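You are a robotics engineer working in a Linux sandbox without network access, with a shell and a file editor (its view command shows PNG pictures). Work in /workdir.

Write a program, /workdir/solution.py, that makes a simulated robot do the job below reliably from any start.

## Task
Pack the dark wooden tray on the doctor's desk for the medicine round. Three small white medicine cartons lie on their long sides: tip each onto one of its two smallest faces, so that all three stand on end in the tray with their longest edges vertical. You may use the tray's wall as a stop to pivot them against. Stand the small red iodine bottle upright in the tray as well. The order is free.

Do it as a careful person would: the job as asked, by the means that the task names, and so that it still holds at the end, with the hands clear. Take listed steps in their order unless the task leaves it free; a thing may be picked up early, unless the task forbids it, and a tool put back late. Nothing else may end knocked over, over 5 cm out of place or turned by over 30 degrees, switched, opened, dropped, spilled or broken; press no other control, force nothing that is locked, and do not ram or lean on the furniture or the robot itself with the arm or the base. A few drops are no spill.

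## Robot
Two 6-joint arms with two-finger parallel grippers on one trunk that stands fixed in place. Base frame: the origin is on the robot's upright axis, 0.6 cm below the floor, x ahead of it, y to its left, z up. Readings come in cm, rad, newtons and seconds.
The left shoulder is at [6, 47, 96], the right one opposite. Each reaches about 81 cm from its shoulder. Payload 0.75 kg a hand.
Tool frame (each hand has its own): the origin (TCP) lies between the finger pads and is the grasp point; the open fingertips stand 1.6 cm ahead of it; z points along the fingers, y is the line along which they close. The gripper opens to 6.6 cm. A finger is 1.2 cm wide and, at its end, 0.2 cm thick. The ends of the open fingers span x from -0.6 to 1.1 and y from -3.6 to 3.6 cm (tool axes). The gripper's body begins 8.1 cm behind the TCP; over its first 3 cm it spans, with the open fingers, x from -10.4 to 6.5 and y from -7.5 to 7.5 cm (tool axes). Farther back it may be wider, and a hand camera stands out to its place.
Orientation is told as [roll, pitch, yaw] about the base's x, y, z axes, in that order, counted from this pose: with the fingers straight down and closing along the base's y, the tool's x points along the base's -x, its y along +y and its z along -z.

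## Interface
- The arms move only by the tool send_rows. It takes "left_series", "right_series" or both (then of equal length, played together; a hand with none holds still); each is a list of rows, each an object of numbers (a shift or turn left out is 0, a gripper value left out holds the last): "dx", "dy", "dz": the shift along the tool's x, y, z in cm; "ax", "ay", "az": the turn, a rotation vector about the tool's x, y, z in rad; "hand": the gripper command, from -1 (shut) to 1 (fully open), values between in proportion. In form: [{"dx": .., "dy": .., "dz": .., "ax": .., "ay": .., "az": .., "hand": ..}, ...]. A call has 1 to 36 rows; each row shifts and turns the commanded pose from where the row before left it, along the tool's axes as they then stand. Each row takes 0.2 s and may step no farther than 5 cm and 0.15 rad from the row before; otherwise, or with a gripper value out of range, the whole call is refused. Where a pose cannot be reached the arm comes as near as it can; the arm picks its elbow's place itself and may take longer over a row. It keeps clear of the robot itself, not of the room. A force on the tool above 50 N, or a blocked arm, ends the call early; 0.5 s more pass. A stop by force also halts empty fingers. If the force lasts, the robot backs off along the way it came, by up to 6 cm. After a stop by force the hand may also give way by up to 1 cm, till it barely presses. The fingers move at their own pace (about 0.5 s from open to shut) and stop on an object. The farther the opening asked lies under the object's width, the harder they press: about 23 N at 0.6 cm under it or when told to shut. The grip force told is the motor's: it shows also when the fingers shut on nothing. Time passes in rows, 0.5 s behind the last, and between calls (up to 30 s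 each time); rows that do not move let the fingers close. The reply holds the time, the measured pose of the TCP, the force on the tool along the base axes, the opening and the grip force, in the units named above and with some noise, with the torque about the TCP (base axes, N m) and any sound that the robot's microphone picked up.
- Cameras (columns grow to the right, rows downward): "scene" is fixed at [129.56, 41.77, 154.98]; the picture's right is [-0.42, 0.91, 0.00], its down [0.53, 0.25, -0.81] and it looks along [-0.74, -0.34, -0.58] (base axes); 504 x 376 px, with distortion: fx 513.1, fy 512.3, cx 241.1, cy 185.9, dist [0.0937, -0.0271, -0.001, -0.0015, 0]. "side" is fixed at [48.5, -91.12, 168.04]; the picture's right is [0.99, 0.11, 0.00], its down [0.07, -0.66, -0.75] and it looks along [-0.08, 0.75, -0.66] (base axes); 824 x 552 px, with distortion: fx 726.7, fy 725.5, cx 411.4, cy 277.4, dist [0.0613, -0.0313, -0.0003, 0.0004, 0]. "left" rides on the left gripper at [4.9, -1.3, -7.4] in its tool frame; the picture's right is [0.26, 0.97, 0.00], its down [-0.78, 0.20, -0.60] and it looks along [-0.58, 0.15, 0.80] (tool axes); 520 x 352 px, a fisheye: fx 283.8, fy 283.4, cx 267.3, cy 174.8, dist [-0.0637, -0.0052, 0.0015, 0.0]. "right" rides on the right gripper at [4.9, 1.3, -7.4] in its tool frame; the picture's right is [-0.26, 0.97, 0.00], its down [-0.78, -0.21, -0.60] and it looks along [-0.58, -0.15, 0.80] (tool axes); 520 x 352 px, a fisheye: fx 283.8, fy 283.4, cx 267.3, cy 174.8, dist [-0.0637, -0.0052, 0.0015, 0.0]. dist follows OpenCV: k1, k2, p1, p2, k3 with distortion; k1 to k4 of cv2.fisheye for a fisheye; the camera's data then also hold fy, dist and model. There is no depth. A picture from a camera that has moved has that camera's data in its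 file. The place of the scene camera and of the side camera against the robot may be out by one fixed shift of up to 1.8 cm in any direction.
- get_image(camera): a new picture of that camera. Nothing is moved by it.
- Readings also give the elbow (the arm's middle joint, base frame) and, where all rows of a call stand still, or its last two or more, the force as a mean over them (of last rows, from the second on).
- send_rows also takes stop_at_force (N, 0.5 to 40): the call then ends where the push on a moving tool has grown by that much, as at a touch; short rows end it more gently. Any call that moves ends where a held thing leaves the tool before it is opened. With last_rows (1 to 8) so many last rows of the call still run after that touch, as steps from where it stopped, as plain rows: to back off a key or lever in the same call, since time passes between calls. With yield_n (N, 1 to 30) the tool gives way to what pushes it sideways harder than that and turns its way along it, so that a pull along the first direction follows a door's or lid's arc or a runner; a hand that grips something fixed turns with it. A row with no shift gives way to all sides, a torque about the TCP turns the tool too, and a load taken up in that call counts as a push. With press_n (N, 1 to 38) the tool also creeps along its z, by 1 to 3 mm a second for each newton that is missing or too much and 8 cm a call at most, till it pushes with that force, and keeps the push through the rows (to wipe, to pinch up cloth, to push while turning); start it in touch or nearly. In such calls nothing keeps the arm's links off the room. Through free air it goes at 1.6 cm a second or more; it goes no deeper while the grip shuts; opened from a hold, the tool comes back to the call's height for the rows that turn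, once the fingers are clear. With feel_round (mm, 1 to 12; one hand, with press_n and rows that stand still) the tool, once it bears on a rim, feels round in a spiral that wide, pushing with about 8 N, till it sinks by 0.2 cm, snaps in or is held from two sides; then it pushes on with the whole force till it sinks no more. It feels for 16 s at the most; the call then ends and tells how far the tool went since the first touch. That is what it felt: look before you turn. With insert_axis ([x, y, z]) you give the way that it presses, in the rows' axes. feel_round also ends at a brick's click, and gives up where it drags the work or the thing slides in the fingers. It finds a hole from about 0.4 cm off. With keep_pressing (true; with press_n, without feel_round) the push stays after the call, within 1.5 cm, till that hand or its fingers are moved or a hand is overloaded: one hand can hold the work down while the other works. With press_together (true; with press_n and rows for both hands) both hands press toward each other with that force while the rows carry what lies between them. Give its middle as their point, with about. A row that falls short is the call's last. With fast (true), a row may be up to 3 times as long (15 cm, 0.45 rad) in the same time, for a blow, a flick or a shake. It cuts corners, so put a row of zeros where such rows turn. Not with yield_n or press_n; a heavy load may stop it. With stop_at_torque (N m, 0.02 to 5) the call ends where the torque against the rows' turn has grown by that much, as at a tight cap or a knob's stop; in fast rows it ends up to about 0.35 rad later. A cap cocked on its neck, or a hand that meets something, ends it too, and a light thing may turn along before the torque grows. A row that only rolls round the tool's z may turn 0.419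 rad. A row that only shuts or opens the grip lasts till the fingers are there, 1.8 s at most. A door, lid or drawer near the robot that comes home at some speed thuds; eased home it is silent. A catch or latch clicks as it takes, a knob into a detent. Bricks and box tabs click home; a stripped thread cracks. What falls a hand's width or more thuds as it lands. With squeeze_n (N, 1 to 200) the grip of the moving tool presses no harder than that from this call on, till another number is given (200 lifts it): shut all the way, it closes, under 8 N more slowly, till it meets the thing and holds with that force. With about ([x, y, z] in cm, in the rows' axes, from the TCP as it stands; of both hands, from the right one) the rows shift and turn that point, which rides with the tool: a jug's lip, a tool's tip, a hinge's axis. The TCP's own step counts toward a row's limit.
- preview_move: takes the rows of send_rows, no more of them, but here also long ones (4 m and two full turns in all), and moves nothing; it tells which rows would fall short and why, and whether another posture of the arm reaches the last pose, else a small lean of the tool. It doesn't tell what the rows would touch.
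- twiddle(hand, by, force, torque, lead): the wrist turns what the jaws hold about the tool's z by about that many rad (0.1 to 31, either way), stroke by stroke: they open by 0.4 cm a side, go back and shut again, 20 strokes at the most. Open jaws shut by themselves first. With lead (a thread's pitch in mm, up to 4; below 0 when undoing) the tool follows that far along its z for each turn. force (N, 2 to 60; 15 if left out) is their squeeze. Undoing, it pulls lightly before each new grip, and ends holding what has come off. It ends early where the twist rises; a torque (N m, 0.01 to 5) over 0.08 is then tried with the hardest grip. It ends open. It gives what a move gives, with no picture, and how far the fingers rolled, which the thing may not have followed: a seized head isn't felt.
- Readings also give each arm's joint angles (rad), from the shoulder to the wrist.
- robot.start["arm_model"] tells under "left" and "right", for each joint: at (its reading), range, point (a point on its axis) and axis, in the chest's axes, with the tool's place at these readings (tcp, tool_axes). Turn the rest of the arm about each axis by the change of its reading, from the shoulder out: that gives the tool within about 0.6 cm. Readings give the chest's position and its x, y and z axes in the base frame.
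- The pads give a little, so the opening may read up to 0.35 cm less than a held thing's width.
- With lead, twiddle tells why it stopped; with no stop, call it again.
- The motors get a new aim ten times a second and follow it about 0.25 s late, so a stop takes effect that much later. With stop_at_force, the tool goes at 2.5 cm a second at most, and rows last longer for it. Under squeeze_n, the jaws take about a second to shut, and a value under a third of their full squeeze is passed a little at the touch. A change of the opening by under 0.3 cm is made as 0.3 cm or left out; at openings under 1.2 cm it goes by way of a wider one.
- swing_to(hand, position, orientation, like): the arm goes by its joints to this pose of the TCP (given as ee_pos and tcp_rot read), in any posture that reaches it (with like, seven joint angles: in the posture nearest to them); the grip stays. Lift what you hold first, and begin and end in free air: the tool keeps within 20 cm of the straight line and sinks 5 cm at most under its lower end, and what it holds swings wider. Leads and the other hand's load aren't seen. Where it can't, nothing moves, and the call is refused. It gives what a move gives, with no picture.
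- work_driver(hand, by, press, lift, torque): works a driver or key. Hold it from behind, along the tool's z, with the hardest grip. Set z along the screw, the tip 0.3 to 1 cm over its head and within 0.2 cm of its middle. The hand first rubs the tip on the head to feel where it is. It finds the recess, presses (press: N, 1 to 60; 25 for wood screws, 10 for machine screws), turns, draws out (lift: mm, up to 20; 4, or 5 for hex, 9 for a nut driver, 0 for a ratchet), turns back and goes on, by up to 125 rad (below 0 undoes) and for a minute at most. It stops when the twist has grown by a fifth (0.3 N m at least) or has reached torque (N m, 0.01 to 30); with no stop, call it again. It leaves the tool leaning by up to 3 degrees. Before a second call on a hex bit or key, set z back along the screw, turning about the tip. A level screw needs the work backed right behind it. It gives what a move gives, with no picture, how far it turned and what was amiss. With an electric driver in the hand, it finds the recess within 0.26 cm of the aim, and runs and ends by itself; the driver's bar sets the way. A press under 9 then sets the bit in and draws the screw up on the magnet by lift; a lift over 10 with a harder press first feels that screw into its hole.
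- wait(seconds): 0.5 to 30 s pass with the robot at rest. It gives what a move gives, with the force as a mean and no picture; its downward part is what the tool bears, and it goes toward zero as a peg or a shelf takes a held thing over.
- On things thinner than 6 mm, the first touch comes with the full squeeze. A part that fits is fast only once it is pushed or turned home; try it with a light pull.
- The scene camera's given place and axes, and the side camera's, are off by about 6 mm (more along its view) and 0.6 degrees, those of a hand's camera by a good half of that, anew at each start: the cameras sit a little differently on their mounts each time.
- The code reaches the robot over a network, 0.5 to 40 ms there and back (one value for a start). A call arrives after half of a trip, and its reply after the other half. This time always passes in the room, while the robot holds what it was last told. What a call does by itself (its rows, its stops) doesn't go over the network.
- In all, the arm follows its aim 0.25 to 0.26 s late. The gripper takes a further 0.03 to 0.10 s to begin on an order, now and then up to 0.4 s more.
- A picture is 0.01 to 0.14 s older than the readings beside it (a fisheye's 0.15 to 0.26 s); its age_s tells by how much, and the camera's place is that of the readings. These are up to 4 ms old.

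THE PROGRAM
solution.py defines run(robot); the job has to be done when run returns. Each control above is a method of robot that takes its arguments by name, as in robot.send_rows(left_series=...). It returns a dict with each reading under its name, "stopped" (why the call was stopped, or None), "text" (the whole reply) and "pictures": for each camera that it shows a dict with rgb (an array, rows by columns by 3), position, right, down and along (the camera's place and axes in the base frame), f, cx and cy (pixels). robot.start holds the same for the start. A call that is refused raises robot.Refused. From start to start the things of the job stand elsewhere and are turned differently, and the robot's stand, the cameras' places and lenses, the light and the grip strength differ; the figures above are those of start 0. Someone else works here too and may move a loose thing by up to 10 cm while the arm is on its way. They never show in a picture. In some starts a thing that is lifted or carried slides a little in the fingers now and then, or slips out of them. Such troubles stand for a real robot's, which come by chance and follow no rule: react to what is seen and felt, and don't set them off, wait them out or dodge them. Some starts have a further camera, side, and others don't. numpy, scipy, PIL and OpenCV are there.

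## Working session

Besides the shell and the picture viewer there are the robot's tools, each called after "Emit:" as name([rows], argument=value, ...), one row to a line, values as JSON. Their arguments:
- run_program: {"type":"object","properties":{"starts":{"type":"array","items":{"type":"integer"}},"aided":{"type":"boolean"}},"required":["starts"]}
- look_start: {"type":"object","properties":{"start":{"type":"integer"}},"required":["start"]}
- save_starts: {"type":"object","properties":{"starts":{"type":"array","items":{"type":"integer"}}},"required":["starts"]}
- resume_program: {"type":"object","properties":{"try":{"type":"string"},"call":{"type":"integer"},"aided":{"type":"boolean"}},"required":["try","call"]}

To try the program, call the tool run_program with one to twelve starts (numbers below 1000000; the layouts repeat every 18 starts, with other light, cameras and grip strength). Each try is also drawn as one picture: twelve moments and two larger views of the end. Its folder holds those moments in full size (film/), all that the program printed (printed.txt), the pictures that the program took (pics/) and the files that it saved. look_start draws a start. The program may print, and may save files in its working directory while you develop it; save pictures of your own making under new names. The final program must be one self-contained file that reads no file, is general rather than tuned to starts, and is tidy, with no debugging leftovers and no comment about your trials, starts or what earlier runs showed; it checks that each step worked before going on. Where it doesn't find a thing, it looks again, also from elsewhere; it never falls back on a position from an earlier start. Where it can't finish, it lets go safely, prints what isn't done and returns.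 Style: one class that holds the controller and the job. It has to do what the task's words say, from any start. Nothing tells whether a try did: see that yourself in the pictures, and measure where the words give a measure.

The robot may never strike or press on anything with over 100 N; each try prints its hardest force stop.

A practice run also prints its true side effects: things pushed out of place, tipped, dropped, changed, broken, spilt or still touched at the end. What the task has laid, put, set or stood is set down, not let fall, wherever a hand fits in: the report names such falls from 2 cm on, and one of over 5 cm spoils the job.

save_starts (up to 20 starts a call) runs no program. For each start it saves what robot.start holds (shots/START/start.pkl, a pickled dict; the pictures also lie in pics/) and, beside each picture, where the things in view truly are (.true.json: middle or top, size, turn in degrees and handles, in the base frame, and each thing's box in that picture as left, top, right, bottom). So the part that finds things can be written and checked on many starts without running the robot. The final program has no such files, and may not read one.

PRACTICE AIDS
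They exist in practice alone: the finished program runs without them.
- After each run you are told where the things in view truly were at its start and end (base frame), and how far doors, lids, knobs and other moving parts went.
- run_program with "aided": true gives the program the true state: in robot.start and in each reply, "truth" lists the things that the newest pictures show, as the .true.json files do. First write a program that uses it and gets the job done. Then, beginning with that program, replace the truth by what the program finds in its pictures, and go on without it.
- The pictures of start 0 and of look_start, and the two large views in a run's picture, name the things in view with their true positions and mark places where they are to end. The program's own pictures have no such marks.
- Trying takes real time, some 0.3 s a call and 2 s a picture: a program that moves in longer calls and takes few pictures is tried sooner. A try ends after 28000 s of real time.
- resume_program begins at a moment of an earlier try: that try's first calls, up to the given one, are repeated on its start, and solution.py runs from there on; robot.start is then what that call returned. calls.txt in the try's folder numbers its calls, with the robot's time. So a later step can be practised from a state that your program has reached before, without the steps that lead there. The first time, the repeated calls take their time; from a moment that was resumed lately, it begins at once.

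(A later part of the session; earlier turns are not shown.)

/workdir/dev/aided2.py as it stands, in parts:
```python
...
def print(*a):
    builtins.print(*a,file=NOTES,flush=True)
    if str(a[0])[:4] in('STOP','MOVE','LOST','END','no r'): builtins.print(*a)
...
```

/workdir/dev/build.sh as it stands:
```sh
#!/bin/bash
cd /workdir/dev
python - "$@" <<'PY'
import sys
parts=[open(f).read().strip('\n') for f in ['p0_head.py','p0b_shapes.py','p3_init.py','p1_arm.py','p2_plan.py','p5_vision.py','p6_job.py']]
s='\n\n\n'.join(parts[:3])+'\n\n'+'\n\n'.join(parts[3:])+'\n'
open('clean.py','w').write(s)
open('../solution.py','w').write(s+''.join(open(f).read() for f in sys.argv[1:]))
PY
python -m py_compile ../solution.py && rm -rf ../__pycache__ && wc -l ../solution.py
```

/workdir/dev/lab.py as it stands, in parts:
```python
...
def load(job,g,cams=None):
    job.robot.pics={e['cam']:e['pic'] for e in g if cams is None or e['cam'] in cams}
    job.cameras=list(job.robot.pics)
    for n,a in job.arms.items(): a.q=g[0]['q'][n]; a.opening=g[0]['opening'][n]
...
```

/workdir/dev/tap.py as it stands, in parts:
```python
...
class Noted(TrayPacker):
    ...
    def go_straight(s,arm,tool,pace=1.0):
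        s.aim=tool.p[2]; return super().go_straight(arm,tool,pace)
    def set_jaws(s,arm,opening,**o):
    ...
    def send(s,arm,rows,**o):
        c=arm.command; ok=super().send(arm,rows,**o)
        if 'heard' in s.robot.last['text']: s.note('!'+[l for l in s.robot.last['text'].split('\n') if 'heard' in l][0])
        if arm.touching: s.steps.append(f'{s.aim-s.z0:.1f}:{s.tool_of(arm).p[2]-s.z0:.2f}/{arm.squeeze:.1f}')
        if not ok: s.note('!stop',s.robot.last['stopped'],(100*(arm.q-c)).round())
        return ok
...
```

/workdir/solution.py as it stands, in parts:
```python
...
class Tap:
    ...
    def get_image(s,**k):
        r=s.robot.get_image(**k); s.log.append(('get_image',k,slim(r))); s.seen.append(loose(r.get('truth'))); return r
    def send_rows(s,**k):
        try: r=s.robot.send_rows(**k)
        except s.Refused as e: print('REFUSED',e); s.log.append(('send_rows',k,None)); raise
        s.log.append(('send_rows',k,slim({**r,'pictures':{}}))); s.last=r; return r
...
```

Emit:
run_program(starts=[84,90,65,73,76,89], aided=true)

```text
start 84: the program crashed; ended at 25 s after 18 calls; force stops 0; side effects: none; picture: runs/043_start84/film.png
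truly, at the start (base frame, cm): medicine box middle [32.4, -12.3, 77.2], turned 64.0 degrees; wooden tray middle [49.8, -2.0, 77.9], turned -91.0 degrees; medicine box middle [27.9, -1.4, 77.2], turned -162.0 degrees; medicine box middle [28.2, 7.1, 77.2], turned 108.0 degrees; iodine bottle middle [29.6, 18.1, 79.0], turned -51.0 degrees; wooden tray top [49.8, -2.0, 76.0], turned -91.0 degrees; mouse mat middle [51.1, -1.4, 74.9], turned -161.0 degrees; keyboard three key middle [65.4, 12.1, 76.4], slid to -0.0 (shut 0.0, open 0.2); keyboard six key middle [65.3, 10.0, 76.5], slid to -0.0 (shut 0.0, open 0.2); keyboard nine key middle [65.2, 7.9, 76.6], slid to -0.0 (shut 0.0, open 0.2); keyboard two key middle [67.5, 12.0, 76.4], slid to -0.0 (shut 0.0, open 0.2); keyboard five key middle [67.4, 9.9, 76.5], slid to -0.0 (shut 0.0, open 0.2); keyboard eight key middle [67.3, 7.8, 76.6], slid to -0.0 (shut 0.0, open 0.2); pen middle [67.6, 19.9, 75.2], turned 179.0 degrees; keyboard zero key middle [69.6, 14.0, 76.3], slid to -0.0 (shut 0.0, open 0.2); keyboard one key middle [69.6, 11.9, 76.4], slid to -0.0 (shut 0.0, open 0.2)
truly, at the end (base frame, cm): medicine box middle [32.4, -12.3, 77.2], turned 64.0 degrees; wooden tray middle [49.8, -2.0, 77.9], turned -91.0 degrees; medicine box middle [27.9, -1.4, 77.2], turned -162.0 degrees; medicine box middle [28.2, 7.1, 77.2], turned 108.0 degrees; iodine bottle middle [29.6, 18.1, 79.0], turned -51.0 degrees; wooden tray top [49.8, -2.0, 76.0], turned -91.0 degrees
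truly, parts that move: keyboard three key slides from 0 (shut) to 2 (open) mm: -0 at the start, -0 to -0 on the way, -0 at the end; keyboard six key slides from 0 (shut) to 2 (open) mm: -0 at the start, -0 to -0 on the way, -0 at the end; keyboard nine key slides from 0 (shut) to 2 (open) mm: -0 at the start, -0 to -0 on the way, -0 at the end; keyboard two key slides from 0 (shut) to 2 (open) mm: -0 at the start, -0 to -0 on the way, -0 at the end; keyboard five key slides from 0 (shut) to 2 (open) mm: -0 at the start, -0 to -0 on the way, -0 at the end; keyboard eight key slides from 0 (shut) to 2 (open) mm: -0 at the start, -0 to -0 on the way, -0 at the end; keyboard zero key slides from 0 (shut) to 2 (open) mm: -0 at the start, -0 to -0 on the way, -0 at the end; keyboard one key slides from 0 (shut) to 2 (open) mm: -0 at the start, -0 to -0 on the way, -0 at the end
Traceback (most recent call last):
  File "solution.py", line 1469, in run
    try: Noted(tap).pack()
         ~~~~~~~~~~~~~~~^^
  File "solution.py", line 1376, in pack
    self.survey()
    ~~~~~~~~~~~^^
  File "solution.py", line 1248, in survey
    if self.make_out(views) and not self.missing() and all(thing.belief > enough for thing in self.things):
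       ~~~~~~~~~~~~~^^^^^^^
  File "solution.py", line 1427, in make_out
    t0=time.process_time(); ok=super().make_out(views)
                               ~~~~~~~~~~~~~~~~^^^^^^^
  File "solution.py", line 1126, in make_out
    self.register(views)
    ~~~~~~~~~~~~~^^^^^^^
  File "solution.py", line 1036, in register
    self.aim(view, 2 * view.anchor.slack[3])
    ~~~~~~~~^^^^^^^^^^^^^^^^^^^^^^^^^^^^^^^^
TypeError: 'numpy.float64' object is not callable

start 90: the program crashed; ended at 24 s after 18 calls; force stops 0; side effects: none; picture: runs/043_start90/film.png
truly, at the start (base frame, cm): medicine box middle [41.1, -18.9, 77.1], turned 51.0 degrees; wooden tray middle [59.0, 1.8, 77.8], turned -87.0 degrees; medicine box middle [38.2, -5.0, 77.1], turned 57.0 degrees; medicine box middle [41.1, 5.0, 77.1], turned 63.0 degrees; iodine bottle middle [36.0, 12.6, 78.8], turned -72.0 degrees; wooden tray top [59.0, 1.8, 75.9], turned -87.0 degrees; mouse mat middle [60.3, 2.5, 74.7], turned -157.0 degrees
truly, at the end (base frame, cm): medicine box middle [41.1, -18.9, 77.1], turned 51.0 degrees; wooden tray middle [59.0, 1.8, 77.8], turned -87.0 degrees; medicine box middle [38.2, -5.0, 77.1], turned 57.0 degrees; medicine box middle [41.1, 5.0, 77.1], turned 63.0 degrees; iodine bottle middle [36.0, 12.6, 78.8], turned -72.0 degrees; wooden tray top [59.0, 1.8, 75.9], turned -87.0 degrees
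Traceback (most recent call last):
  File "solution.py", line 1469, in run
    try: Noted(tap).pack()
         ~~~~~~~~~~~~~~~^^
  File "solution.py", line 1376, in pack
    self.survey()
    ~~~~~~~~~~~^^
  File "solution.py", line 1248, in survey
    if self.make_out(views) and not self.missing() and all(thing.belief > enough for thing in self.things):
       ~~~~~~~~~~~~~^^^^^^^
  File "solution.py", line 1427, in make_out
    t0=time.process_time(); ok=super().make_out(views)
                               ~~~~~~~~~~~~~~~~^^^^^^^
  File "solution.py", line 1126, in make_out
    self.register(views)
    ~~~~~~~~~~~~~^^^^^^^
  File "solution.py", line 1036, in register
    self.aim(view, 2 * view.anchor.slack[3])
    ~~~~~~~~^^^^^^^^^^^^^^^^^^^^^^^^^^^^^^^^
TypeError: 'numpy.float64' object is not callable

start 65: the program crashed; ended at 25 s after 18 calls; force stops 0; side effects: none; picture: runs/043_start65/film.png
truly, at the start (base frame, cm): medicine box middle [28.3, -18.5, 76.6], turned 16.0 degrees; wooden tray middle [51.7, -5.4, 77.3], turned -94.0 degrees; medicine box middle [33.6, -6.1, 76.6], turned 74.0 degrees; medicine box middle [27.9, 0.8, 76.6], turned 96.0 degrees; iodine bottle middle [36.7, 18.3, 78.3], turned -70.0 degrees; wooden tray top [51.7, -5.4, 75.4], turned -94.0 degrees; keyboard six key middle [67.9, 5.7, 75.8], slid to -0.0 (shut 0.0, open 0.2); keyboard nine key middle [67.7, 3.6, 75.9], slid to -0.0 (shut 0.0, open 0.2); keyboard three key middle [68.1, 7.8, 75.7], slid to -0.0 (shut 0.0, open 0.2)
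truly, at the end (base frame, cm): medicine box middle [28.3, -18.5, 76.6], turned 16.0 degrees; wooden tray middle [51.7, -5.4, 77.3], turned -94.0 degrees; medicine box middle [33.6, -6.1, 76.6], turned 74.0 degrees; medicine box middle [27.9, 0.8, 76.6], turned 96.0 degrees; iodine bottle middle [36.7, 18.3, 78.3], turned -70.0 degrees; wooden tray top [51.7, -5.4, 75.4], turned -94.0 degrees
truly, parts that move: keyboard six key slides from 0 (shut) to 2 (open) mm: -0 at the start, -0 to -0 on the way, -0 at the end; keyboard nine key slides from 0 (shut) to 2 (open) mm: -0 at the start, -0 to -0 on the way, -0 at the end; keyboard three key slides from 0 (shut) to 2 (open) mm: -0 at the start, -0 to -0 on the way, -0 at the end
Traceback (most recent call last):
  File "solution.py", line 1469, in run
    try: Noted(tap).pack()
         ~~~~~~~~~~~~~~~^^
  File "solution.py", line 1376, in pack
    self.survey()
    ~~~~~~~~~~~^^
  File "solution.py", line 1248, in survey
    if self.make_out(views) and not self.missing() and all(thing.belief > enough for thing in self.things):
       ~~~~~~~~~~~~~^^^^^^^
  File "solution.py", line 1427, in make_out
    t0=time.process_time(); ok=super().make_out(views)
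                               ~~~~~~~~~~~~~~~~^^^^^^^
  File "solution.py", line 1126, in make_out
    self.register(views)
    ~~~~~~~~~~~~~^^^^^^^
  File "solution.py", line 1036, in register
    self.aim(view, 2 * view.anchor.slack[3])
    ~~~~~~~~^^^^^^^^^^^^^^^^^^^^^^^^^^^^^^^^
TypeError: 'numpy.float64' object is not callable

start 73: the program crashed; ended at 25 s after 18 calls; force stops 0; side effects: none; picture: runs/043_start73/film.png
truly, at the start (base frame, cm): medicine box middle [31.1, -12.3, 76.5], turned 124.0 degrees; wooden tray middle [54.8, 2.3, 77.2], turned -91.0 degrees; medicine box middle [32.1, -2.1, 76.5], turned -171.0 degrees; medicine box middle [38.0, 12.7, 76.5], turned 44.0 degrees; iodine bottle middle [50.0, 23.0, 78.3], turned -150.0 degrees; wooden tray top [54.8, 2.3, 75.3], turned -91.0 degrees; mouse mat middle [56.1, 2.9, 74.2], turned -161.0 degrees; keyboard three key middle [70.5, 16.3, 75.7], slid to -0.0 (shut 0.0, open 0.2); keyboard six key middle [70.3, 14.2, 75.8], slid to -0.0 (shut 0.0, open 0.2); keyboard nine key middle [70.2, 12.1, 75.8], slid to -0.0 (shut 0.0, open 0.2); keyboard two key middle [72.6, 16.2, 75.7], slid to -0.0 (shut 0.0, open 0.2); keyboard five key middle [72.4, 14.1, 75.8], slid to -0.0 (shut 0.0, open 0.2); keyboard eight key middle [72.3, 12.0, 75.8], slid to -0.0 (shut 0.0, open 0.2)
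truly, at the end (base frame, cm): medicine box middle [31.1, -12.3, 76.5], turned 124.0 degrees; wooden tray middle [54.8, 2.3, 77.2], turned -91.0 degrees; medicine box middle [32.1, -2.1, 76.5], turned -171.0 degrees; medicine box middle [38.0, 12.7, 76.5], turned 44.0 degrees; iodine bottle middle [50.0, 23.0, 78.3], turned -150.0 degrees; wooden tray top [54.8, 2.3, 75.3], turned -91.0 degrees
truly, parts that move: keyboard three key slides from 0 (shut) to 2 (open) mm: -0 at the start, -0 to -0 on the way, -0 at the end; keyboard six key slides from 0 (shut) to 2 (open) mm: -0 at the start, -0 to -0 on the way, -0 at the end; keyboard nine key slides from 0 (shut) to 2 (open) mm: -0 at the start, -0 to -0 on the way, -0 at the end; keyboard two key slides from 0 (shut) to 2 (open) mm: -0 at the start, -0 to -0 on the way, -0 at the end; keyboard five key slides from 0 (shut) to 2 (open) mm: -0 at the start, -0 to -0 on the way, -0 at the end; keyboard eight key slides from 0 (shut) to 2 (open) mm: -0 at the start, -0 to -0 on the way, -0 at the end
Traceback (most recent call last):
  File "solution.py", line 1469, in run
    try: Noted(tap).pack()
         ~~~~~~~~~~~~~~~^^
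  File "solution.py", line 1376, in pack
    self.survey()
    ~~~~~~~~~~~^^
  File "solution.py", line 1248, in survey
    if self.make_out(views) and not self.missing() and all(thing.belief > enough for thing in self.things):
       ~~~~~~~~~~~~~^^^^^^^
  File "solution.py", line 1427, in make_out
    t0=time.process_time(); ok=super().make_out(views)
                               ~~~~~~~~~~~~~~~~^^^^^^^
  File "solution.py", line 1126, in make_out
    self.register(views)
    ~~~~~~~~~~~~~^^^^^^^
  File "solution.py", line 1036, in register
    self.aim(view, 2 * view.anchor.slack[3])
    ~~~~~~~~^^^^^^^^^^^^^^^^^^^^^^^^^^^^^^^^
TypeError: 'numpy.float64' object is not callable

start 76: the program crashed; ended at 25 s after 18 calls; force stops 0; side effects: none; picture: runs/043_start76/film.png
truly, at the start (base frame, cm): medicine box middle [33.2, -14.1, 76.5], turned 14.0 degrees; wooden tray middle [50.0, 0.1, 77.1], turned -88.0 degrees; medicine box middle [29.1, -4.8, 76.5], turned 41.0 degrees; medicine box middle [32.2, 9.1, 76.5], turned -21.0 degrees; iodine bottle middle [26.9, 16.0, 78.2], turned 150.0 degrees; wooden tray top [50.0, 0.1, 75.3], turned -88.0 degrees; mouse mat middle [51.3, 0.8, 74.1], turned -158.0 degrees; keyboard nine key middle [64.8, 10.8, 75.8], slid to -0.0 (shut 0.0, open 0.2); keyboard six key middle [64.8, 12.9, 75.7], slid to -0.0 (shut 0.0, open 0.2); keyboard three key middle [64.8, 15.0, 75.6], slid to -0.0 (shut 0.0, open 0.2); keyboard eight key middle [66.9, 10.9, 75.8], slid to -0.0 (shut 0.0, open 0.2); keyboard five key middle [66.9, 13.0, 75.7], slid to -0.0 (shut 0.0, open 0.2); keyboard two key middle [66.9, 15.1, 75.6], slid to -0.0 (shut 0.0, open 0.2); desk upper drawer middle [40.6, 8.7,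 59.3], slid to 0.0 (shut 0.0, open 33.0); keyboard seven key middle [69.0, 10.9, 75.8], slid to -0.0 (shut 0.0, open 0.2); keyboard four key middle [69.0, 13.0, 75.7], slid to -0.0 (shut 0.0, open 0.2)
truly, at the end (base frame, cm): medicine box middle [33.2, -14.1, 76.5], turned 14.0 degrees; wooden tray middle [50.0, 0.1, 77.1], turned -88.0 degrees; medicine box middle [29.1, -4.8, 76.5], turned 41.0 degrees; medicine box middle [32.2, 9.1, 76.5], turned -21.0 degrees; iodine bottle middle [26.9, 16.0, 78.2], turned 150.0 degrees; wooden tray top [50.0, 0.1, 75.3], turned -88.0 degrees
truly, parts that move: keyboard nine key slides from 0 (shut) to 2 (open) mm: -0 at the start, -0 to -0 on the way, -0 at the end; keyboard six key slides from 0 (shut) to 2 (open) mm: -0 at the start, -0 to -0 on the way, -0 at the end; keyboard three key slides from 0 (shut) to 2 (open) mm: -0 at the start, -0 to -0 on the way, -0 at the end; keyboard eight key slides from 0 (shut) to 2 (open) mm: -0 at the start, -0 to -0 on the way, -0 at the end; keyboard five key slides from 0 (shut) to 2 (open) mm: -0 at the start, -0 to -0 on the way, -0 at the end; keyboard two key slides from 0 (shut) to 2 (open) mm: -0 at the start, -0 to -0 on the way, -0 at the end; desk upper drawer slides from 0 (shut) to 330 (open) mm: 0 at the start, 0 to 0 on the way, 0 at the end; keyboard seven key slides from 0 (shut) to 2 (open) mm: -0 at the start, -0 to -0 on the way, -0 at the end
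Traceback (most recent call last):
  File "solution.py", line 1469, in run
    try: Noted(tap).pack()
         ~~~~~~~~~~~~~~~^^
  File "solution.py", line 1376, in pack
    self.survey()
    ~~~~~~~~~~~^^
  File "solution.py", line 1248, in survey
    if self.make_out(views) and not self.missing() and all(thing.belief > enough for thing in self.things):
       ~~~~~~~~~~~~~^^^^^^^
  File "solution.py", line 1427, in make_out
    t0=time.process_time(); ok=super().make_out(views)
                               ~~~~~~~~~~~~~~~~^^^^^^^
  File "solution.py", line 1126, in make_out
    self.register(views)
    ~~~~~~~~~~~~~^^^^^^^
  File "solution.py", line 1036, in register
    self.aim(view, 2 * view.anchor.slack[3])
    ~~~~~~~~^^^^^^^^^^^^^^^^^^^^^^^^^^^^^^^^
TypeError: 'numpy.float64' object is not callable

start 89: the program crashed; ended at 25 s after 18 calls; force stops 0; side effects: none; picture: runs/043_start89/film.png
truly, at the start (base frame, cm): medicine box middle [37.0, -20.2, 77.2], turned 131.0 degrees; wooden tray middle [56.4, 0.2, 77.9], turned -93.0 degrees; medicine box middle [35.5, -8.2, 77.2], turned 168.0 degrees; medicine box middle [36.1, 7.3, 77.2], turned 109.0 degrees; iodine bottle middle [33.2, 22.6, 79.0], turned 18.0 degrees; wooden tray top [56.4, 0.2, 76.1], turned -93.0 degrees; mouse mat middle [57.8, 0.7, 74.9], turned -163.0 degrees; desk upper drawer middle [47.9, 9.6, 60.0], slid to 0.0 (shut 0.0, open 33.0); keyboard three key middle [72.6, 13.6, 76.4], slid to -0.0 (shut 0.0, open 0.2); keyboard six key middle [72.4, 11.6, 76.5], slid to -0.0 (shut 0.0, open 0.2); keyboard nine key middle [72.2, 9.5, 76.6], slid to -0.0 (shut 0.0, open 0.2); keyboard two key middle [74.7, 13.5, 76.4], slid to -0.0 (shut 0.0, open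 0.2); keyboard five key middle [74.5, 11.4, 76.5], slid to -0.0 (shut 0.0, open 0.2); keyboard eight key middle [74.3, 9.3, 76.6], slid to -0.0 (shut 0.0, open 0.2); pen middle [75.2, 21.3, 75.2], turned 177.0 degrees
truly, at the end (base frame, cm): medicine box middle [37.0, -20.2, 77.2], turned 131.0 degrees; wooden tray middle [56.4, 0.2, 77.9], turned -93.0 degrees; medicine box middle [35.5, -8.2, 77.2], turned 168.0 degrees; medicine box middle [36.1, 7.3, 77.2], turned 109.0 degrees; iodine bottle middle [33.2, 22.6, 79.0], turned 18.0 degrees; wooden tray top [56.4, 0.2, 76.1], turned -93.0 degrees
truly, parts that move: desk upper drawer slides from 0 (shut) to 330 (open) mm: 0 at the start, 0 to 0 on the way, 0 at the end; keyboard three key slides from 0 (shut) to 2 (open) mm: -0 at the start, -0 to -0 on the way, -0 at the end; keyboard six key slides from 0 (shut) to 2 (open) mm: -0 at the start, -0 to -0 on the way, -0 at the end; keyboard nine key slides from 0 (shut) to 2 (open) mm: -0 at the start, -0 to -0 on the way, -0 at the end; keyboard two key slides from 0 (shut) to 2 (open) mm: -0 at the start, -0 to -0 on the way, -0 at the end; keyboard five key slides from 0 (shut) to 2 (open) mm: -0 at the start, -0 to -0 on the way, -0 at the end; keyboard eight key slides from 0 (shut) to 2 (open) mm: -0 at the start, -0 to -0 on the way, -0 at the end
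Traceback (most recent call last):
  File "solution.py", line 1469, in run
    try: Noted(tap).pack()
         ~~~~~~~~~~~~~~~^^
  File "solution.py", line 1376, in pack
    self.survey()
    ~~~~~~~~~~~^^
  File "solution.py", line 1248, in survey
    if self.make_out(views) and not self.missing() and all(thing.belief > enough for thing in self.things):
       ~~~~~~~~~~~~~^^^^^^^
  File "solution.py", line 1427, in make_out
    t0=time.process_time(); ok=super().make_out(views)
                               ~~~~~~~~~~~~~~~~^^^^^^^
  File "solution.py", line 1126, in make_out
    self.register(views)
    ~~~~~~~~~~~~~^^^^^^^
  File "solution.py", line 1036, in register
    self.aim(view, 2 * view.anchor.slack[3])
    ~~~~~~~~^^^^^^^^^^^^^^^^^^^^^^^^^^^^^^^^
TypeError: 'numpy.float64' object is not callable
```

```bash
cd /workdir/dev; sed -i 's/s\.aim-s\.z0/s.z1-s.z0/; s/s\.aim=tool/s.z1=tool/' tap.py; grep -n "self\.steps\|self\.z0\|self\.z1\|\.loaded\b\|\.squeeze\b" p*.py; ./build.sh tap.py
```

```text
p1_arm.py:96:            arm.opening, arm.squeeze = reply[arm.name + "_opening"], reply[arm.name + "_gripper_force"]
p1_arm.py:97:            arm.loaded = arm.opening > EMPTY and arm.squeeze > SLACK
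p6_job.py:45:            if not arm.loaded:
p6_job.py:58:            forces = [arm.squeeze for _ in range(3) if self.send(arm, [{"dx": 0.0}])]
p6_job.py:105:            going = arm.loaded and self.go_straight(arm, raised(tool, height), 0.4)
1471 ../solution.py
```

Emit:
run_program(starts=[84,90,73], aided=true)

```text
start 84: the program ran to its end; ended at 1914 s after 1213 calls; force stops 0; side effects: sample box broken; picture: runs/044_start84/film.png
truly, at the start (base frame, cm): medicine box middle [32.4, -12.3, 77.2], turned 64.0 degrees; wooden tray middle [49.8, -2.0, 77.9], turned -91.0 degrees; medicine box middle [27.9, -1.4, 77.2], turned -162.0 degrees; medicine box middle [28.2, 7.1, 77.2], turned 108.0 degrees; iodine bottle middle [29.6, 18.1, 79.0], turned -51.0 degrees; wooden tray top [49.8, -2.0, 76.0], turned -91.0 degrees; mouse mat middle [51.1, -1.4, 74.9], turned -161.0 degrees; keyboard three key middle [65.4, 12.1, 76.4], slid to -0.0 (shut 0.0, open 0.2); keyboard six key middle [65.3, 10.0, 76.5], slid to -0.0 (shut 0.0, open 0.2); keyboard nine key middle [65.2, 7.9, 76.6], slid to -0.0 (shut 0.0, open 0.2); keyboard two key middle [67.5, 12.0, 76.4], slid to -0.0 (shut 0.0, open 0.2); keyboard five key middle [67.4, 9.9, 76.5], slid to -0.0 (shut 0.0, open 0.2); keyboard eight key middle [67.3, 7.8, 76.6], slid to -0.0 (shut 0.0, open 0.2); pen middle [67.6, 19.9, 75.2], turned 179.0 degrees; keyboard zero key middle [69.6, 14.0, 76.3], slid to -0.0 (shut 0.0, open 0.2); keyboard one key middle [69.6, 11.9, 76.4], slid to -0.0 (shut 0.0, open 0.2)
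truly, at the end (base frame, cm): medicine box middle [52.1, 5.0, 79.9], turned 155.0 degrees; wooden tray middle [49.8, -2.0, 77.9], turned -91.0 degrees; medicine box middle [27.5, -1.2, 77.2], turned -153.0 degrees; medicine box middle [55.7, -5.0, 79.9], turned -25.0 degrees; iodine bottle middle [45.5, 4.8, 80.3], turned 18.0 degrees; wooden tray top [49.8, -2.0, 76.0], turned -91.0 degrees
truly, parts that move: keyboard three key slides from 0 (shut) to 2 (open) mm: -0 at the start, -0 to -0 on the way, -0 at the end; keyboard six key slides from 0 (shut) to 2 (open) mm: -0 at the start, -0 to -0 on the way, -0 at the end; keyboard nine key slides from 0 (shut) to 2 (open) mm: -0 at the start, -0 to -0 on the way, -0 at the end; keyboard two key slides from 0 (shut) to 2 (open) mm: -0 at the start, -0 to -0 on the way, -0 at the end; keyboard five key slides from 0 (shut) to 2 (open) mm: -0 at the start, -0 to -0 on the way, -0 at the end; keyboard eight key slides from 0 (shut) to 2 (open) mm: -0 at the start, -0 to -0 on the way, -0 at the end; keyboard zero key slides from 0 (shut) to 2 (open) mm: -0 at the start, -0 to -0 on the way, -0 at the end; keyboard one key slides from 0 (shut) to 2 (open) mm: -0 at the start, -0 to -0 on the way, -0 at the end
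!heard: crack
!stop stopped in row 3 (left hand): the held thing left the tool; the commanded pose is now the measured one [ 0.0 -0.0 -1.0 -1.0  0.0  1.0]
!pick failed 6.59
!pick failed 6.59
!relay 1s carton side left held [0.6 0.0 1.1] open 6.6 endlean 0 m 0.0 room 3.1 [-20.4  19.7] head -51
!pick failed 6.59
!relay 1s carton side left held [ 0.6 -0.0  1.1] open 6.6 endlean -0 m 0.0 room 1.5 [-20.4  19.6] head -51
!pick failed 6.59
!relay 1s carton side right held [0.9 0.0 0.8] open 6.6 endlean 20 m -0.0 room 4.7 [-21.6   8.6] head 83
!pick failed 6.57
!relay 1s carton side left held [2.2 0.0 0.4] open 6.6 endlean 20 m -0.4 room 1.4 [-20.4  19.6] head -111
!pick failed 6.55
!relay 1s carton side left held [0.6 0.0 1.1] open 6.6 endlean 0 m -1.0 room 3.0 [-20.4  19.6] head -51
!pick failed 6.57
!relay 1s carton side left held [0.6 0.0 1.1] open 6.6 endlean -0 m -1.0 room 1.4 [-20.5  19.6] head -51
!pick failed 6.55
!relay 1s carton side left held [0.9 0.0 0.8] open 6.6 endlean 20 m -1.0 room 4.7 [-20.5  19.5] head -111
!pick failed 6.59
!relay 1s carton side left held [ 3.0 -0.0  1.7] open 6.6 endlean 0 m -1.3 room 4.3 [-20.5  19.5] head -51
!pick failed 6.55
!relay 1s carton side left held [3.4 0.0 0.6] open 6.6 endlean 20 m -1.3 room 3.2 [-21.8  -0.1] head -81
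!changed 4 by [0.0 0.0 0.0] 0.0 bel 0.09 err [ 0.1 -0.2  0.1] tilt 0 h 5.0 foot 0.0
!pick failed 6.55
!relay 1s carton side left held [-2.9  0.0  0.8] open 6.6 endlean -20 m -1.3 room 3.5 [-20.5  19.5] head -81
!pick failed 6.55
!relay 1s carton side left held [-2.5  0.0  1.7] open 6.6 endlean -0 m -1.3 room 2.4 [-20.5  19.5] head -81
!pick failed 6.55
!relay 1s carton side left held [-1.8 -0.0  2.5] open 6.6 endlean 20 m -1.3 room 3.4 [-21.6   8.4] head -106
!pick failed 6.59
!relay 1s carton side left held [3.0 0.0 1.7] open 6.6 endlean -0 m -1.3 room 1.1 [-20.5  19.4] head -51
!pick failed 6.55
!relay 1s carton side left held [2.2 0.0 0.4] open 6.6 endlean 20 m -1.4 room 1.3 [-20.4  19.5] head -111
!pick failed 6.59
!relay 1s carton side left held [0.6 0.0 1.1] open 6.6 endlean 0 m -2.0 room 2.9 [-20.5  19.4] head -51
!pick failed 6.59
Not done: a carton doesn't stand in the tray

start 90: the program ran to its end; ended at 432 s after 271 calls; force stops 0; side effects: none; picture: runs/044_start90/film.png
truly, at the start (base frame, cm): medicine box middle [41.1, -18.9, 77.1], turned 51.0 degrees; wooden tray middle [59.0, 1.8, 77.8], turned -87.0 degrees; medicine box middle [38.2, -5.0, 77.1], turned 57.0 degrees; medicine box middle [41.1, 5.0, 77.1], turned 63.0 degrees; iodine bottle middle [36.0, 12.6, 78.8], turned -72.0 degrees; wooden tray top [59.0, 1.8, 75.9], turned -87.0 degrees; mouse mat middle [60.3, 2.5, 74.7], turned -157.0 degrees
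truly, at the end (base frame, cm): medicine box middle [54.4, -5.3, 79.8], turned 163.0 degrees; wooden tray middle [59.0, 1.8, 77.8], turned -87.0 degrees; medicine box middle [64.5, 5.5, 79.8], turned 163.0 degrees; medicine box middle [54.1, 1.3, 79.8], turned -17.0 degrees; iodine bottle middle [57.1, 9.1, 80.1], turned -140.0 degrees; wooden tray top [59.0, 1.8, 75.9], turned -87.0 degrees
truly, parts that move: desk upper drawer slides from 0 (shut) to 330 (open) mm: 0 at the start, 0 to 0 on the way, 0 at the end; keyboard nine key slides from 0 (shut) to 2 (open) mm: -0 at the start, -0 to -0 on the way, -0 at the end; keyboard six key slides from 0 (shut) to 2 (open) mm: -0 at the start, -0 to -0 on the way, -0 at the end; keyboard eight key slides from 0 (shut) to 2 (open) mm: -0 at the start, -0 to -0 on the way, -0 at the end; keyboard three key slides from 0 (shut) to 2 (open) mm: -0 at the start, -0 to -0 on the way, -0 at the end; keyboard five key slides from 0 (shut) to 2 (open) mm: -0 at the start, -0 to -0 on the way, -0 at the end; keyboard two key slides from 0 (shut) to 2 (open) mm: -0 at the start, -0 to -0 on the way, -0 at the end; keyboard seven key slides from 0 (shut) to 2 (open) mm: -0 at the start, -0 to -0 on the way, -0 at the end
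!changed 4 by [0.0 0.0 0.0] 0.0 bel 0.73 err [-0.8 -6.2 -0.1] tilt 0 h 5.0 foot 0.0
!pick failed 6.6
All three cartons and the bottle stand in the tray.

start 73: the program ran to its end; ended at 380 s after 240 calls; force stops 0; side effects: none; picture: runs/044_start73/film.png
truly, at the start (base frame, cm): medicine box middle [31.1, -12.3, 76.5], turned 124.0 degrees; wooden tray middle [54.8, 2.3, 77.2], turned -91.0 degrees; medicine box middle [32.1, -2.1, 76.5], turned -171.0 degrees; medicine box middle [38.0, 12.7, 76.5], turned 44.0 degrees; iodine bottle middle [50.0, 23.0, 78.3], turned -150.0 degrees; wooden tray top [54.8, 2.3, 75.3], turned -91.0 degrees; mouse mat middle [56.1, 2.9, 74.2], turned -161.0 degrees; keyboard three key middle [70.5, 16.3, 75.7], slid to -0.0 (shut 0.0, open 0.2); keyboard six key middle [70.3, 14.2, 75.8], slid to -0.0 (shut 0.0, open 0.2); keyboard nine key middle [70.2, 12.1, 75.8], slid to -0.0 (shut 0.0, open 0.2); keyboard two key middle [72.6, 16.2, 75.7], slid to -0.0 (shut 0.0, open 0.2); keyboard five key middle [72.4, 14.1, 75.8], slid to -0.0 (shut 0.0, open 0.2); keyboard eight key middle [72.3, 12.0, 75.8], slid to -0.0 (shut 0.0, open 0.2)
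truly, at the end (base frame, cm): medicine box middle [53.2, -3.9, 79.2], turned -38.0 degrees; wooden tray middle [54.8, 2.3, 77.2], turned -91.0 degrees; medicine box middle [50.0, 5.9, 79.2], turned -38.0 degrees; medicine box middle [60.5, 5.7, 79.2], turned -38.0 degrees; iodine bottle middle [53.6, 12.6, 79.5], turned -170.0 degrees; wooden tray top [54.8, 2.3, 75.3], turned -91.0 degrees
truly, parts that move: keyboard three key slides from 0 (shut) to 2 (open) mm: -0 at the start, -0 to -0 on the way, -0 at the end; keyboard six key slides from 0 (shut) to 2 (open) mm: -0 at the start, -0 to -0 on the way, -0 at the end; keyboard nine key slides from 0 (shut) to 2 (open) mm: -0 at the start, -0 to -0 on the way, -0 at the end; keyboard two key slides from 0 (shut) to 2 (open) mm: -0 at the start, -0 to -0 on the way, -0 at the end; keyboard five key slides from 0 (shut) to 2 (open) mm: -0 at the start, -0 to -0 on the way, -0 at the end; keyboard eight key slides from 0 (shut) to 2 (open) mm: -0 at the start, -0 to -0 on the way, -0 at the end; desk upper drawer slides from 0 (shut) to 330 (open) mm: 0 at the start, 0 to 0 on the way, 0 at the end; keyboard seven key slides from 0 (shut) to 2 (open) mm: -0 at the start, -0 to -0 on the way, -0 at the end
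All three cartons and the bottle stand in the tray.
```

```bash
cd /workdir/runs; for d in 044*; do echo == $d; grep -E "shut|lowered|borne|slid|heard|plan" $d/notes.txt | head -36 | cut -c1-190; done
```

```text
== 044_start73
[18] plan 7s carton side left held [ 0.0 -0.0  1.3] open 6.6 endlean 62 m 0.0 room 1.5 [5.5 3.5] head -7
[31]   shut 2.91 4.4 ask 2.80
[38]   slide [ 0.0 -0.0  0.0] [-0.0 -0.5  0.1]
[38] plan 4s carton side left held [ 0.0 -0.0  1.2] open 6.6 endlean 61 m 0.0 room 1.5 [5.5 3.5] head -7
[45]   slide [0.0 0.0 0.1] [ 0.1 -0.6  0.2]
[53]   lowered [ 0.2 -0.3 -0.1] 1.0:0.95/5.1 0.6:0.43/4.5 0.2:0.05/4.2 -0.2:0.00/4.5 -0.6:0.02/5.1 -1.0:-0.12/4.8
[72] plan 4s carton side right held [-0.3  0.0  1.2] open 6.6 endlean 46 m 0.0 room 1.2 [-1.5 -7.0] head -3
[87]   shut 2.94 3.8 ask 2.80
[94]   slide [-0.1  0.0  0.0] [-0.2 -0.2 -0.9]
[94] plan 2s carton side right held [-0.5  0.0  1.1] open 6.6 endlean 46 m 0.0 room 1.2 [-1.5 -7.0] head -3
[100]   slide [ 0.1 -0.1  0.2] [-0.3  3.8 -0.1]
[109]   lowered [ 0.2  0.4 -0.1] 1.0:1.25/3.8 0.6:0.68/3.8 0.2:0.44/4.1 -0.2:0.28/3.8 -0.6:0.03/3.9 -1.0:-0.06/4.1
[128] plan 1s bottle end left held [-0.2  0.0 -1.2] open 6.6 endlean 10 m 0.0 room 1.1 [-1.5 10.5] head -96
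[143]   shut 3.78 14.4 ask 0.00
[150]   slide [0.2 0.0 0.6] [-0.6 -1.0  0.9]
[150] plan 1s bottle end left held [-0.1  0.0 -0.6] open 6.6 endlean 9 m 0.0 room 1.1 [-1.5 10.5] head -96
[156]   slide [ 0.0 -0.0  0.0] [0.2 0.4 0.0]
[164]   lowered [ 0.3 -0.2 -0.4] 1.0:0.98/14.6 0.6:0.73/14.5 0.2:0.24/13.8 -0.2:-0.25/14.7 -0.6:-0.26/14.1 -1.0:-0.31/14.5 -1.4:-0.37/14.9
[182] plan 1s carton side left held [1.4 0.0 1.7] open 6.6 endlean 70 m -1.1 room 4.6 [-5.0  3.5] head -13
[196]   shut 2.88 4.0 ask 2.80
[203]   slide [-0.1 -0.1  0.4] [ 1.1 -6.6  0.3]
[203] plan 0s carton side left held [ 1.3 -0.1  2.2] open 6.6 endlean 64 m -1.1 room 4.6 [-5.0  3.5] head -13
[210]   slide [ 0.0 -0.1  0.6] [ 0.5 -5.3 -0.1]
[221]   lowered [ 0.2 -0.2 -0.3] 1.0:0.87/4.7 0.6:0.50/4.0 0.2:-0.05/4.3 -0.2:-0.20/4.1 -0.6:-0.16/4.6 -1.0:-0.26/4.4
== 044_start84
[18] plan 7s carton side right held [0.0 0.0 1.2] open 4.9 endlean 62 m 0.0 room 0.6 [2.0 7.0] head 78
[32]   shut 2.83 4.5 ask 2.80
[39]   slide [ 0.0 -0.1 -0.0] [ 0.2  0.2 -0.0]
[39] plan 4s carton side right held [ 0.2 -0.1  1.3] open 4.9 endlean 63 m 0.0 room 0.6 [2.0 7.0] head 78
[45]   slide [-0.1  0.0 -0.0] [0.4 0.5 0.6]
[53]   lowered [ 0.2  0.2 -0.0] 1.0:0.58/4.8 0.2:0.02/4.3 -0.2:-0.01/4.4 -0.6:-0.02/4.8 -1.0:-0.01/4.5
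[72] plan 4s carton side right held [0.0 0.0 1.3] open 6.6 endlean 62 m 0.0 room 3.3 [ 5.5 -3.5] head 10
[88]   shut 2.87 3.5 ask 2.80
[95]   slide [ 0.0  0.0 -0.0] [0.2 0.0 0.1]
[95] plan 2s carton side right held [0.1 0.0 1.2] open 6.6 endlean 62 m 0.0 room 3.3 [ 5.5 -3.5] head 10
[102]   slide [-0.1 -0.0  0.0] [0.0 0.1 0.3]
[111]   lowered [ 0.4  0.3 -0.3] 1.0:1.21/3.5 0.6:0.75/3.4 0.2:0.39/3.9 -0.2:-0.23/3.2 -0.6:-0.30/3.6 -1.0:-0.32/4.1 -1.4:-0.31/3.5
[130] plan 2s carton side left held [1.2 0.0 1.9] open 6.6 endlean 62 m -0.5 room 2.9 [-5.0 -3.5] head -24
[145] !heard: crack
[145]   shut 2.81 0.0 ask 2.80
[150]   shut 2.7 0.0 ask 2.80
[155]   shut 2.7 0.2 ask 2.75
[160]   shut 2.91 0.0 ask 2.75
[165]   shut 2.6 0.1 ask 2.70
[170]   shut 2.6 0.0 ask 2.70
[191] plan 2s carton side left held [0.0 0.0 1.3] open 6.6 endlean 62 m -1.1 room 2.7 [-5.0 -3.5] head -24
[211]   shut 2.91 0.1 ask 2.80
[216]   shut 2.72 0.1 ask 2.80
[221]   shut 2.72 0.0 ask 2.75
[226]   shut 2.72 0.0 ask 2.75
[231]   shut 2.7 0.2 ask 2.70
[236]   shut 2.7 0.0 ask 2.70
[257] plan 1s bottle end left held [-0.2  0.0 -1.2] open 6.6 endlean 10 m 0.0 room 3.4 [-5.0  7.0] head -33
[271]   shut 3.74 12.5 ask 0.00
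[278]   slide [ 0.1 -0.0 -0.1] [-0.2 -0.2 -0.0]
[278] plan 1s bottle end left held [-0.1 -0.0 -1.2] open 6.6 endlean 10 m 0.0 room 3.4 [-5.0  7.0] head -33
[284]   slide [-0.1  0.1  0.1] [0.0 0.7 0.0]
[293]   lowered [ 0.2 -0.2  0.1] 1.0:1.22/12.4 0.6:0.57/12.9 0.2:0.39/12.5 -0.2:0.18/12.8 -0.6:0.14/12.1
[326]   shut 2.7 0.1 ask 2.80
[331]   shut 2.7 0.0 ask 2.80
[336]   shut 2.91 0.1 ask 2.75
== 044_start90
[18] plan 5s carton side left held [0.0 0.0 1.3] open 5.6 endlean 62 m -0.4 room 2.6 [5.5 3.5] head -5
[33]   shut 2.88 3.1 ask 2.80
[40]   slide [-0.0  0.0 -0.0] [ 0.1 -0.0  0.0]
[40] plan 2s carton side left held [0.1 0.0 1.1] open 5.6 endlean 62 m -0.4 room 2.6 [5.5 3.5] head -5
[46]   slide [0.1 0.1 0.1] [ 0.3  0.6 -0.0]
[56]   lowered [ 0.1 -0.2 -0.4] 1.0:0.92/3.4 0.6:0.68/2.6 0.2:0.01/3.6 -0.2:-0.31/3.0 -0.6:-0.29/2.7 -1.0:-0.37/3.5 -1.4:-0.36/3.4
[75] plan 3s carton side right held [ 0.9 -0.0  2.0] open 6.6 endlean 54 m -1.1 room 2.5 [ 2.0 -7.0] head 7
[104] plan 3s carton side right held [1.4 0.0 1.7] open 6.6 endlean 70 m -0.4 room 1.4 [-5.0 -7.0] head -4
[119]   shut 2.84 3.8 ask 2.80
[126]   slide [0.0 0.1 0.0] [-0.1  0.2 -0.1]
[126] plan 2s carton side right held [1.5 0.1 1.8] open 6.6 endlean 71 m -0.4 room 1.4 [-5.0 -7.0] head -4
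[133]   slide [-0.0 -0.0 -0.0] [-0.2  0.4  0.4]
[143]   lowered [ 0.1  0.2 -0.1] 1.0:0.91/3.9 0.6:0.63/3.9 0.2:0.13/3.9 -0.2:0.01/4.4 -0.6:-0.09/4.3 -1.0:-0.07/4.1
[162] plan 1s bottle end left held [-0.4  0.0 -1.1] open 6.6 endlean 22 m 0.0 room 7.0 [-1.5  7.0] head -67
[176]   shut 3.8 12.0 ask 0.00
[183]   slide [-0.1  0.0  0.0] [-0.0  0.1 -1.1]
[183] plan 1s bottle end left held [-0.5  0.0 -1.1] open 6.6 endlean 22 m 0.0 room 7.0 [-1.5  7.0] head -67
[189]   slide [ 0.1 -0.0  0.1] [0.2 1.2 0.4]
[197]   lowered [ 0.2 -0.3 -0.1] 1.0:0.91/12.1 0.6:0.60/11.8 0.2:0.13/12.2 -0.2:-0.14/12.2 -0.6:-0.17/11.9 -1.0:-0.11/12.2
[215] plan 0s carton side left held [1.4 0.0 1.7] open 6.6 endlean 70 m -0.4 room 1.0 [-5.0  0.0] head -13
[231]   shut 2.84 4.2 ask 2.80
[238]   slide [-0.0  0.0  0.0] [-0.1 -0.6 -0.1]
[238] plan 0s carton side left held [1.3 0.0 1.6] open 6.6 endlean 69 m -0.4 room 1.0 [-5.0  0.0] head -13
[245]   slide [-0.1 -0.0 -0.0] [-0.9 -0.1 -0.1]
[252]   lowered [ 0.1 -0.3 -0.4] 1.0:1.03/3.3 0.6:0.39/4.1 0.2:-0.27/3.9 -0.6:-0.23/4.3 -1.0:-0.38/4.3 -1.4:-0.35/4.1
```

```bash
cd /workdir/dev; cat > sq8.py <<'E'
import numpy as np, time, pickle
def run(robot):
    s=robot.start
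    arm='right' if s['right_ee_pos'][2]<s['left_ee_pos'][2] else 'left'
    out=[]
    p=robot.preview_move(**{arm+'_series':[{'dx':0.0}]}); cheap=arm+'_opening' in p; print('cheap',cheap)
    def read():
        return robot.preview_move(**{arm+'_series':[{'dx':0.0}]}) if cheap else robot.get_image(camera='scene')
    sign=1
    try:
        for f,o in CASES:
            robot.send_rows(**{arm+'_series':[{'hand':1.0}]+[{'dx':0.0}]*2},squeeze_n=f)
            sign=-sign
            R=[robot.send_rows(**{arm+'_series':[{'hand':o/3.3-1,'dx':0.1*sign}]},squeeze_n=f)]
            for _ in range(N):
                time.sleep(0.02); R.append(read())
            out.append((f,o,[(r['clock'],r[arm+'_opening'],r[arm+'_gripper_force'],'crack' in r['text']) for r in R]))
    finally:
        pickle.dump(out,open('ts.pkl','wb'))
        robot.send_rows(**{arm+'_series':[{'hand':1.0}]+[{'dz':-1.0}]*7})
E
(echo "N=25;CASES=[(4,0),(4,2.8),(2,0),(8,0),(6,0)]"; cat sq8.py) > ../solution.py
cat > ts.py <<'E'
import pickle,sys,glob
for f,o,S in pickle.load(open(glob.glob(f'/workdir/runs/{sys.argv[1]}*/ts.pkl')[0],'rb')):
    print(f,o,f'T={S[-1][0]-S[0][0]:.1f}',*[f"{a:.2f}/{b:.0f}"+'C'*c for t,a,b,c in S])
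E
```

```text
(no output)
```

Emit:
resume_program(try="022_start89", call=32)

```text
start 89: the program crashed; ended at 66 s after 29 calls; force stops 0; side effects: none; picture: runs/045_start89/film.png
truly, at the start (base frame, cm): medicine box middle [37.0, -20.2, 77.2], turned 131.0 degrees; wooden tray middle [56.4, 0.2, 77.9], turned -93.0 degrees; medicine box middle [35.5, -8.2, 77.2], turned 168.0 degrees; medicine box middle [36.1, 7.3, 77.2], turned 109.0 degrees; iodine bottle middle [33.2, 22.6, 79.0], turned 18.0 degrees; wooden tray top [56.4, 0.2, 76.1], turned -93.0 degrees; mouse mat middle [57.8, 0.7, 74.9], turned -163.0 degrees; desk upper drawer middle [47.9, 9.6, 60.0], slid to 0.0 (shut 0.0, open 33.0); keyboard three key middle [72.6, 13.6, 76.4], slid to -0.0 (shut 0.0, open 0.2); keyboard six key middle [72.4, 11.6, 76.5], slid to -0.0 (shut 0.0, open 0.2); keyboard nine key middle [72.2, 9.5, 76.6], slid to -0.0 (shut 0.0, open 0.2); keyboard two key middle [74.7, 13.5, 76.4], slid to -0.0 (shut 0.0, open 0.2); keyboard five key middle [74.5, 11.4, 76.5], slid to -0.0 (shut 0.0, open 0.2); keyboard eight key middle [74.3, 9.3, 76.6], slid to -0.0 (shut 0.0, open 0.2); pen middle [75.2, 21.3, 75.2], turned 177.0 degrees
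truly, at the end (base frame, cm): medicine box middle [37.0, -20.2, 77.2], turned 131.0 degrees; wooden tray middle [56.4, 0.2, 77.9], turned -93.0 degrees; medicine box middle [35.5, -8.1, 77.2], turned 168.0 degrees; medicine box middle [36.1, 7.3, 77.2], turned 109.0 degrees; iodine bottle middle [33.2, 22.6, 79.0], turned 18.0 degrees; wooden tray top [56.4, 0.2, 76.1], turned -93.0 degrees; mouse mat middle [57.8, 0.7, 74.9], turned -163.0 degrees; desk upper drawer middle [47.9, 9.6, 60.0], slid to 0.0 (shut 0.0, open 33.0); keyboard nine key middle [72.2, 9.5, 76.6], slid to -0.0 (shut 0.0, open 0.2); keyboard six key middle [72.4, 11.6, 76.5], slid to -0.0 (shut 0.0, open 0.2); keyboard eight key middle [74.3, 9.3, 76.6], slid to -0.0 (shut 0.0, open 0.2); keyboard three key middle [72.6, 13.6, 76.4], slid to -0.0 (shut 0.0, open 0.2); keyboard five key middle [74.5, 11.4, 76.5], slid to -0.0 (shut 0.0, open 0.2); keyboard seven key middle [76.4, 9.1, 76.6], slid to -0.0 (shut 0.0, open 0.2); keyboard two key middle [74.7, 13.5, 76.4], slid to -0.0 (shut 0.0, open 0.2); keyboard four key middle [76.6, 11.2, 76.5], slid to -0.0 (shut 0.0, open 0.2)
truly, parts that move: desk upper drawer slides from 0 (shut) to 330 (open) mm: 0 at the start, 0 to 0 on the way, 0 at the end; keyboard three key slides from 0 (shut) to 2 (open) mm: -0 at the start, -0 to -0 on the way, -0 at the end; keyboard six key slides from 0 (shut) to 2 (open) mm: -0 at the start, -0 to -0 on the way, -0 at the end; keyboard nine key slides from 0 (shut) to 2 (open) mm: -0 at the start, -0 to -0 on the way, -0 at the end; keyboard two key slides from 0 (shut) to 2 (open) mm: -0 at the start, -0 to -0 on the way, -0 at the end; keyboard five key slides from 0 (shut) to 2 (open) mm: -0 at the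 start, -0 to -0 on the way, -0 at the end; keyboard eight key slides from 0 (shut) to 2 (open) mm: -0 at the start, -0 to -0 on the way, -0 at the end; desk lower drawer slides from 0 (shut) to 330 (open) mm: 0 at the start, 0 to 0 on the way, 0 at the end
cheap False
Traceback (most recent call last):
  File "solution.py", line 18, in run
    out.append((f,o,[(r['clock'],r[arm+'_opening'],r[arm+'_gripper_force'],'crack' in r['text']) for r in R]))
                      ~^^^^^^^^^
KeyError: 'clock'
```

```bash
cd /workdir/dev; python ts.py 045
```

```text
(no output)
```

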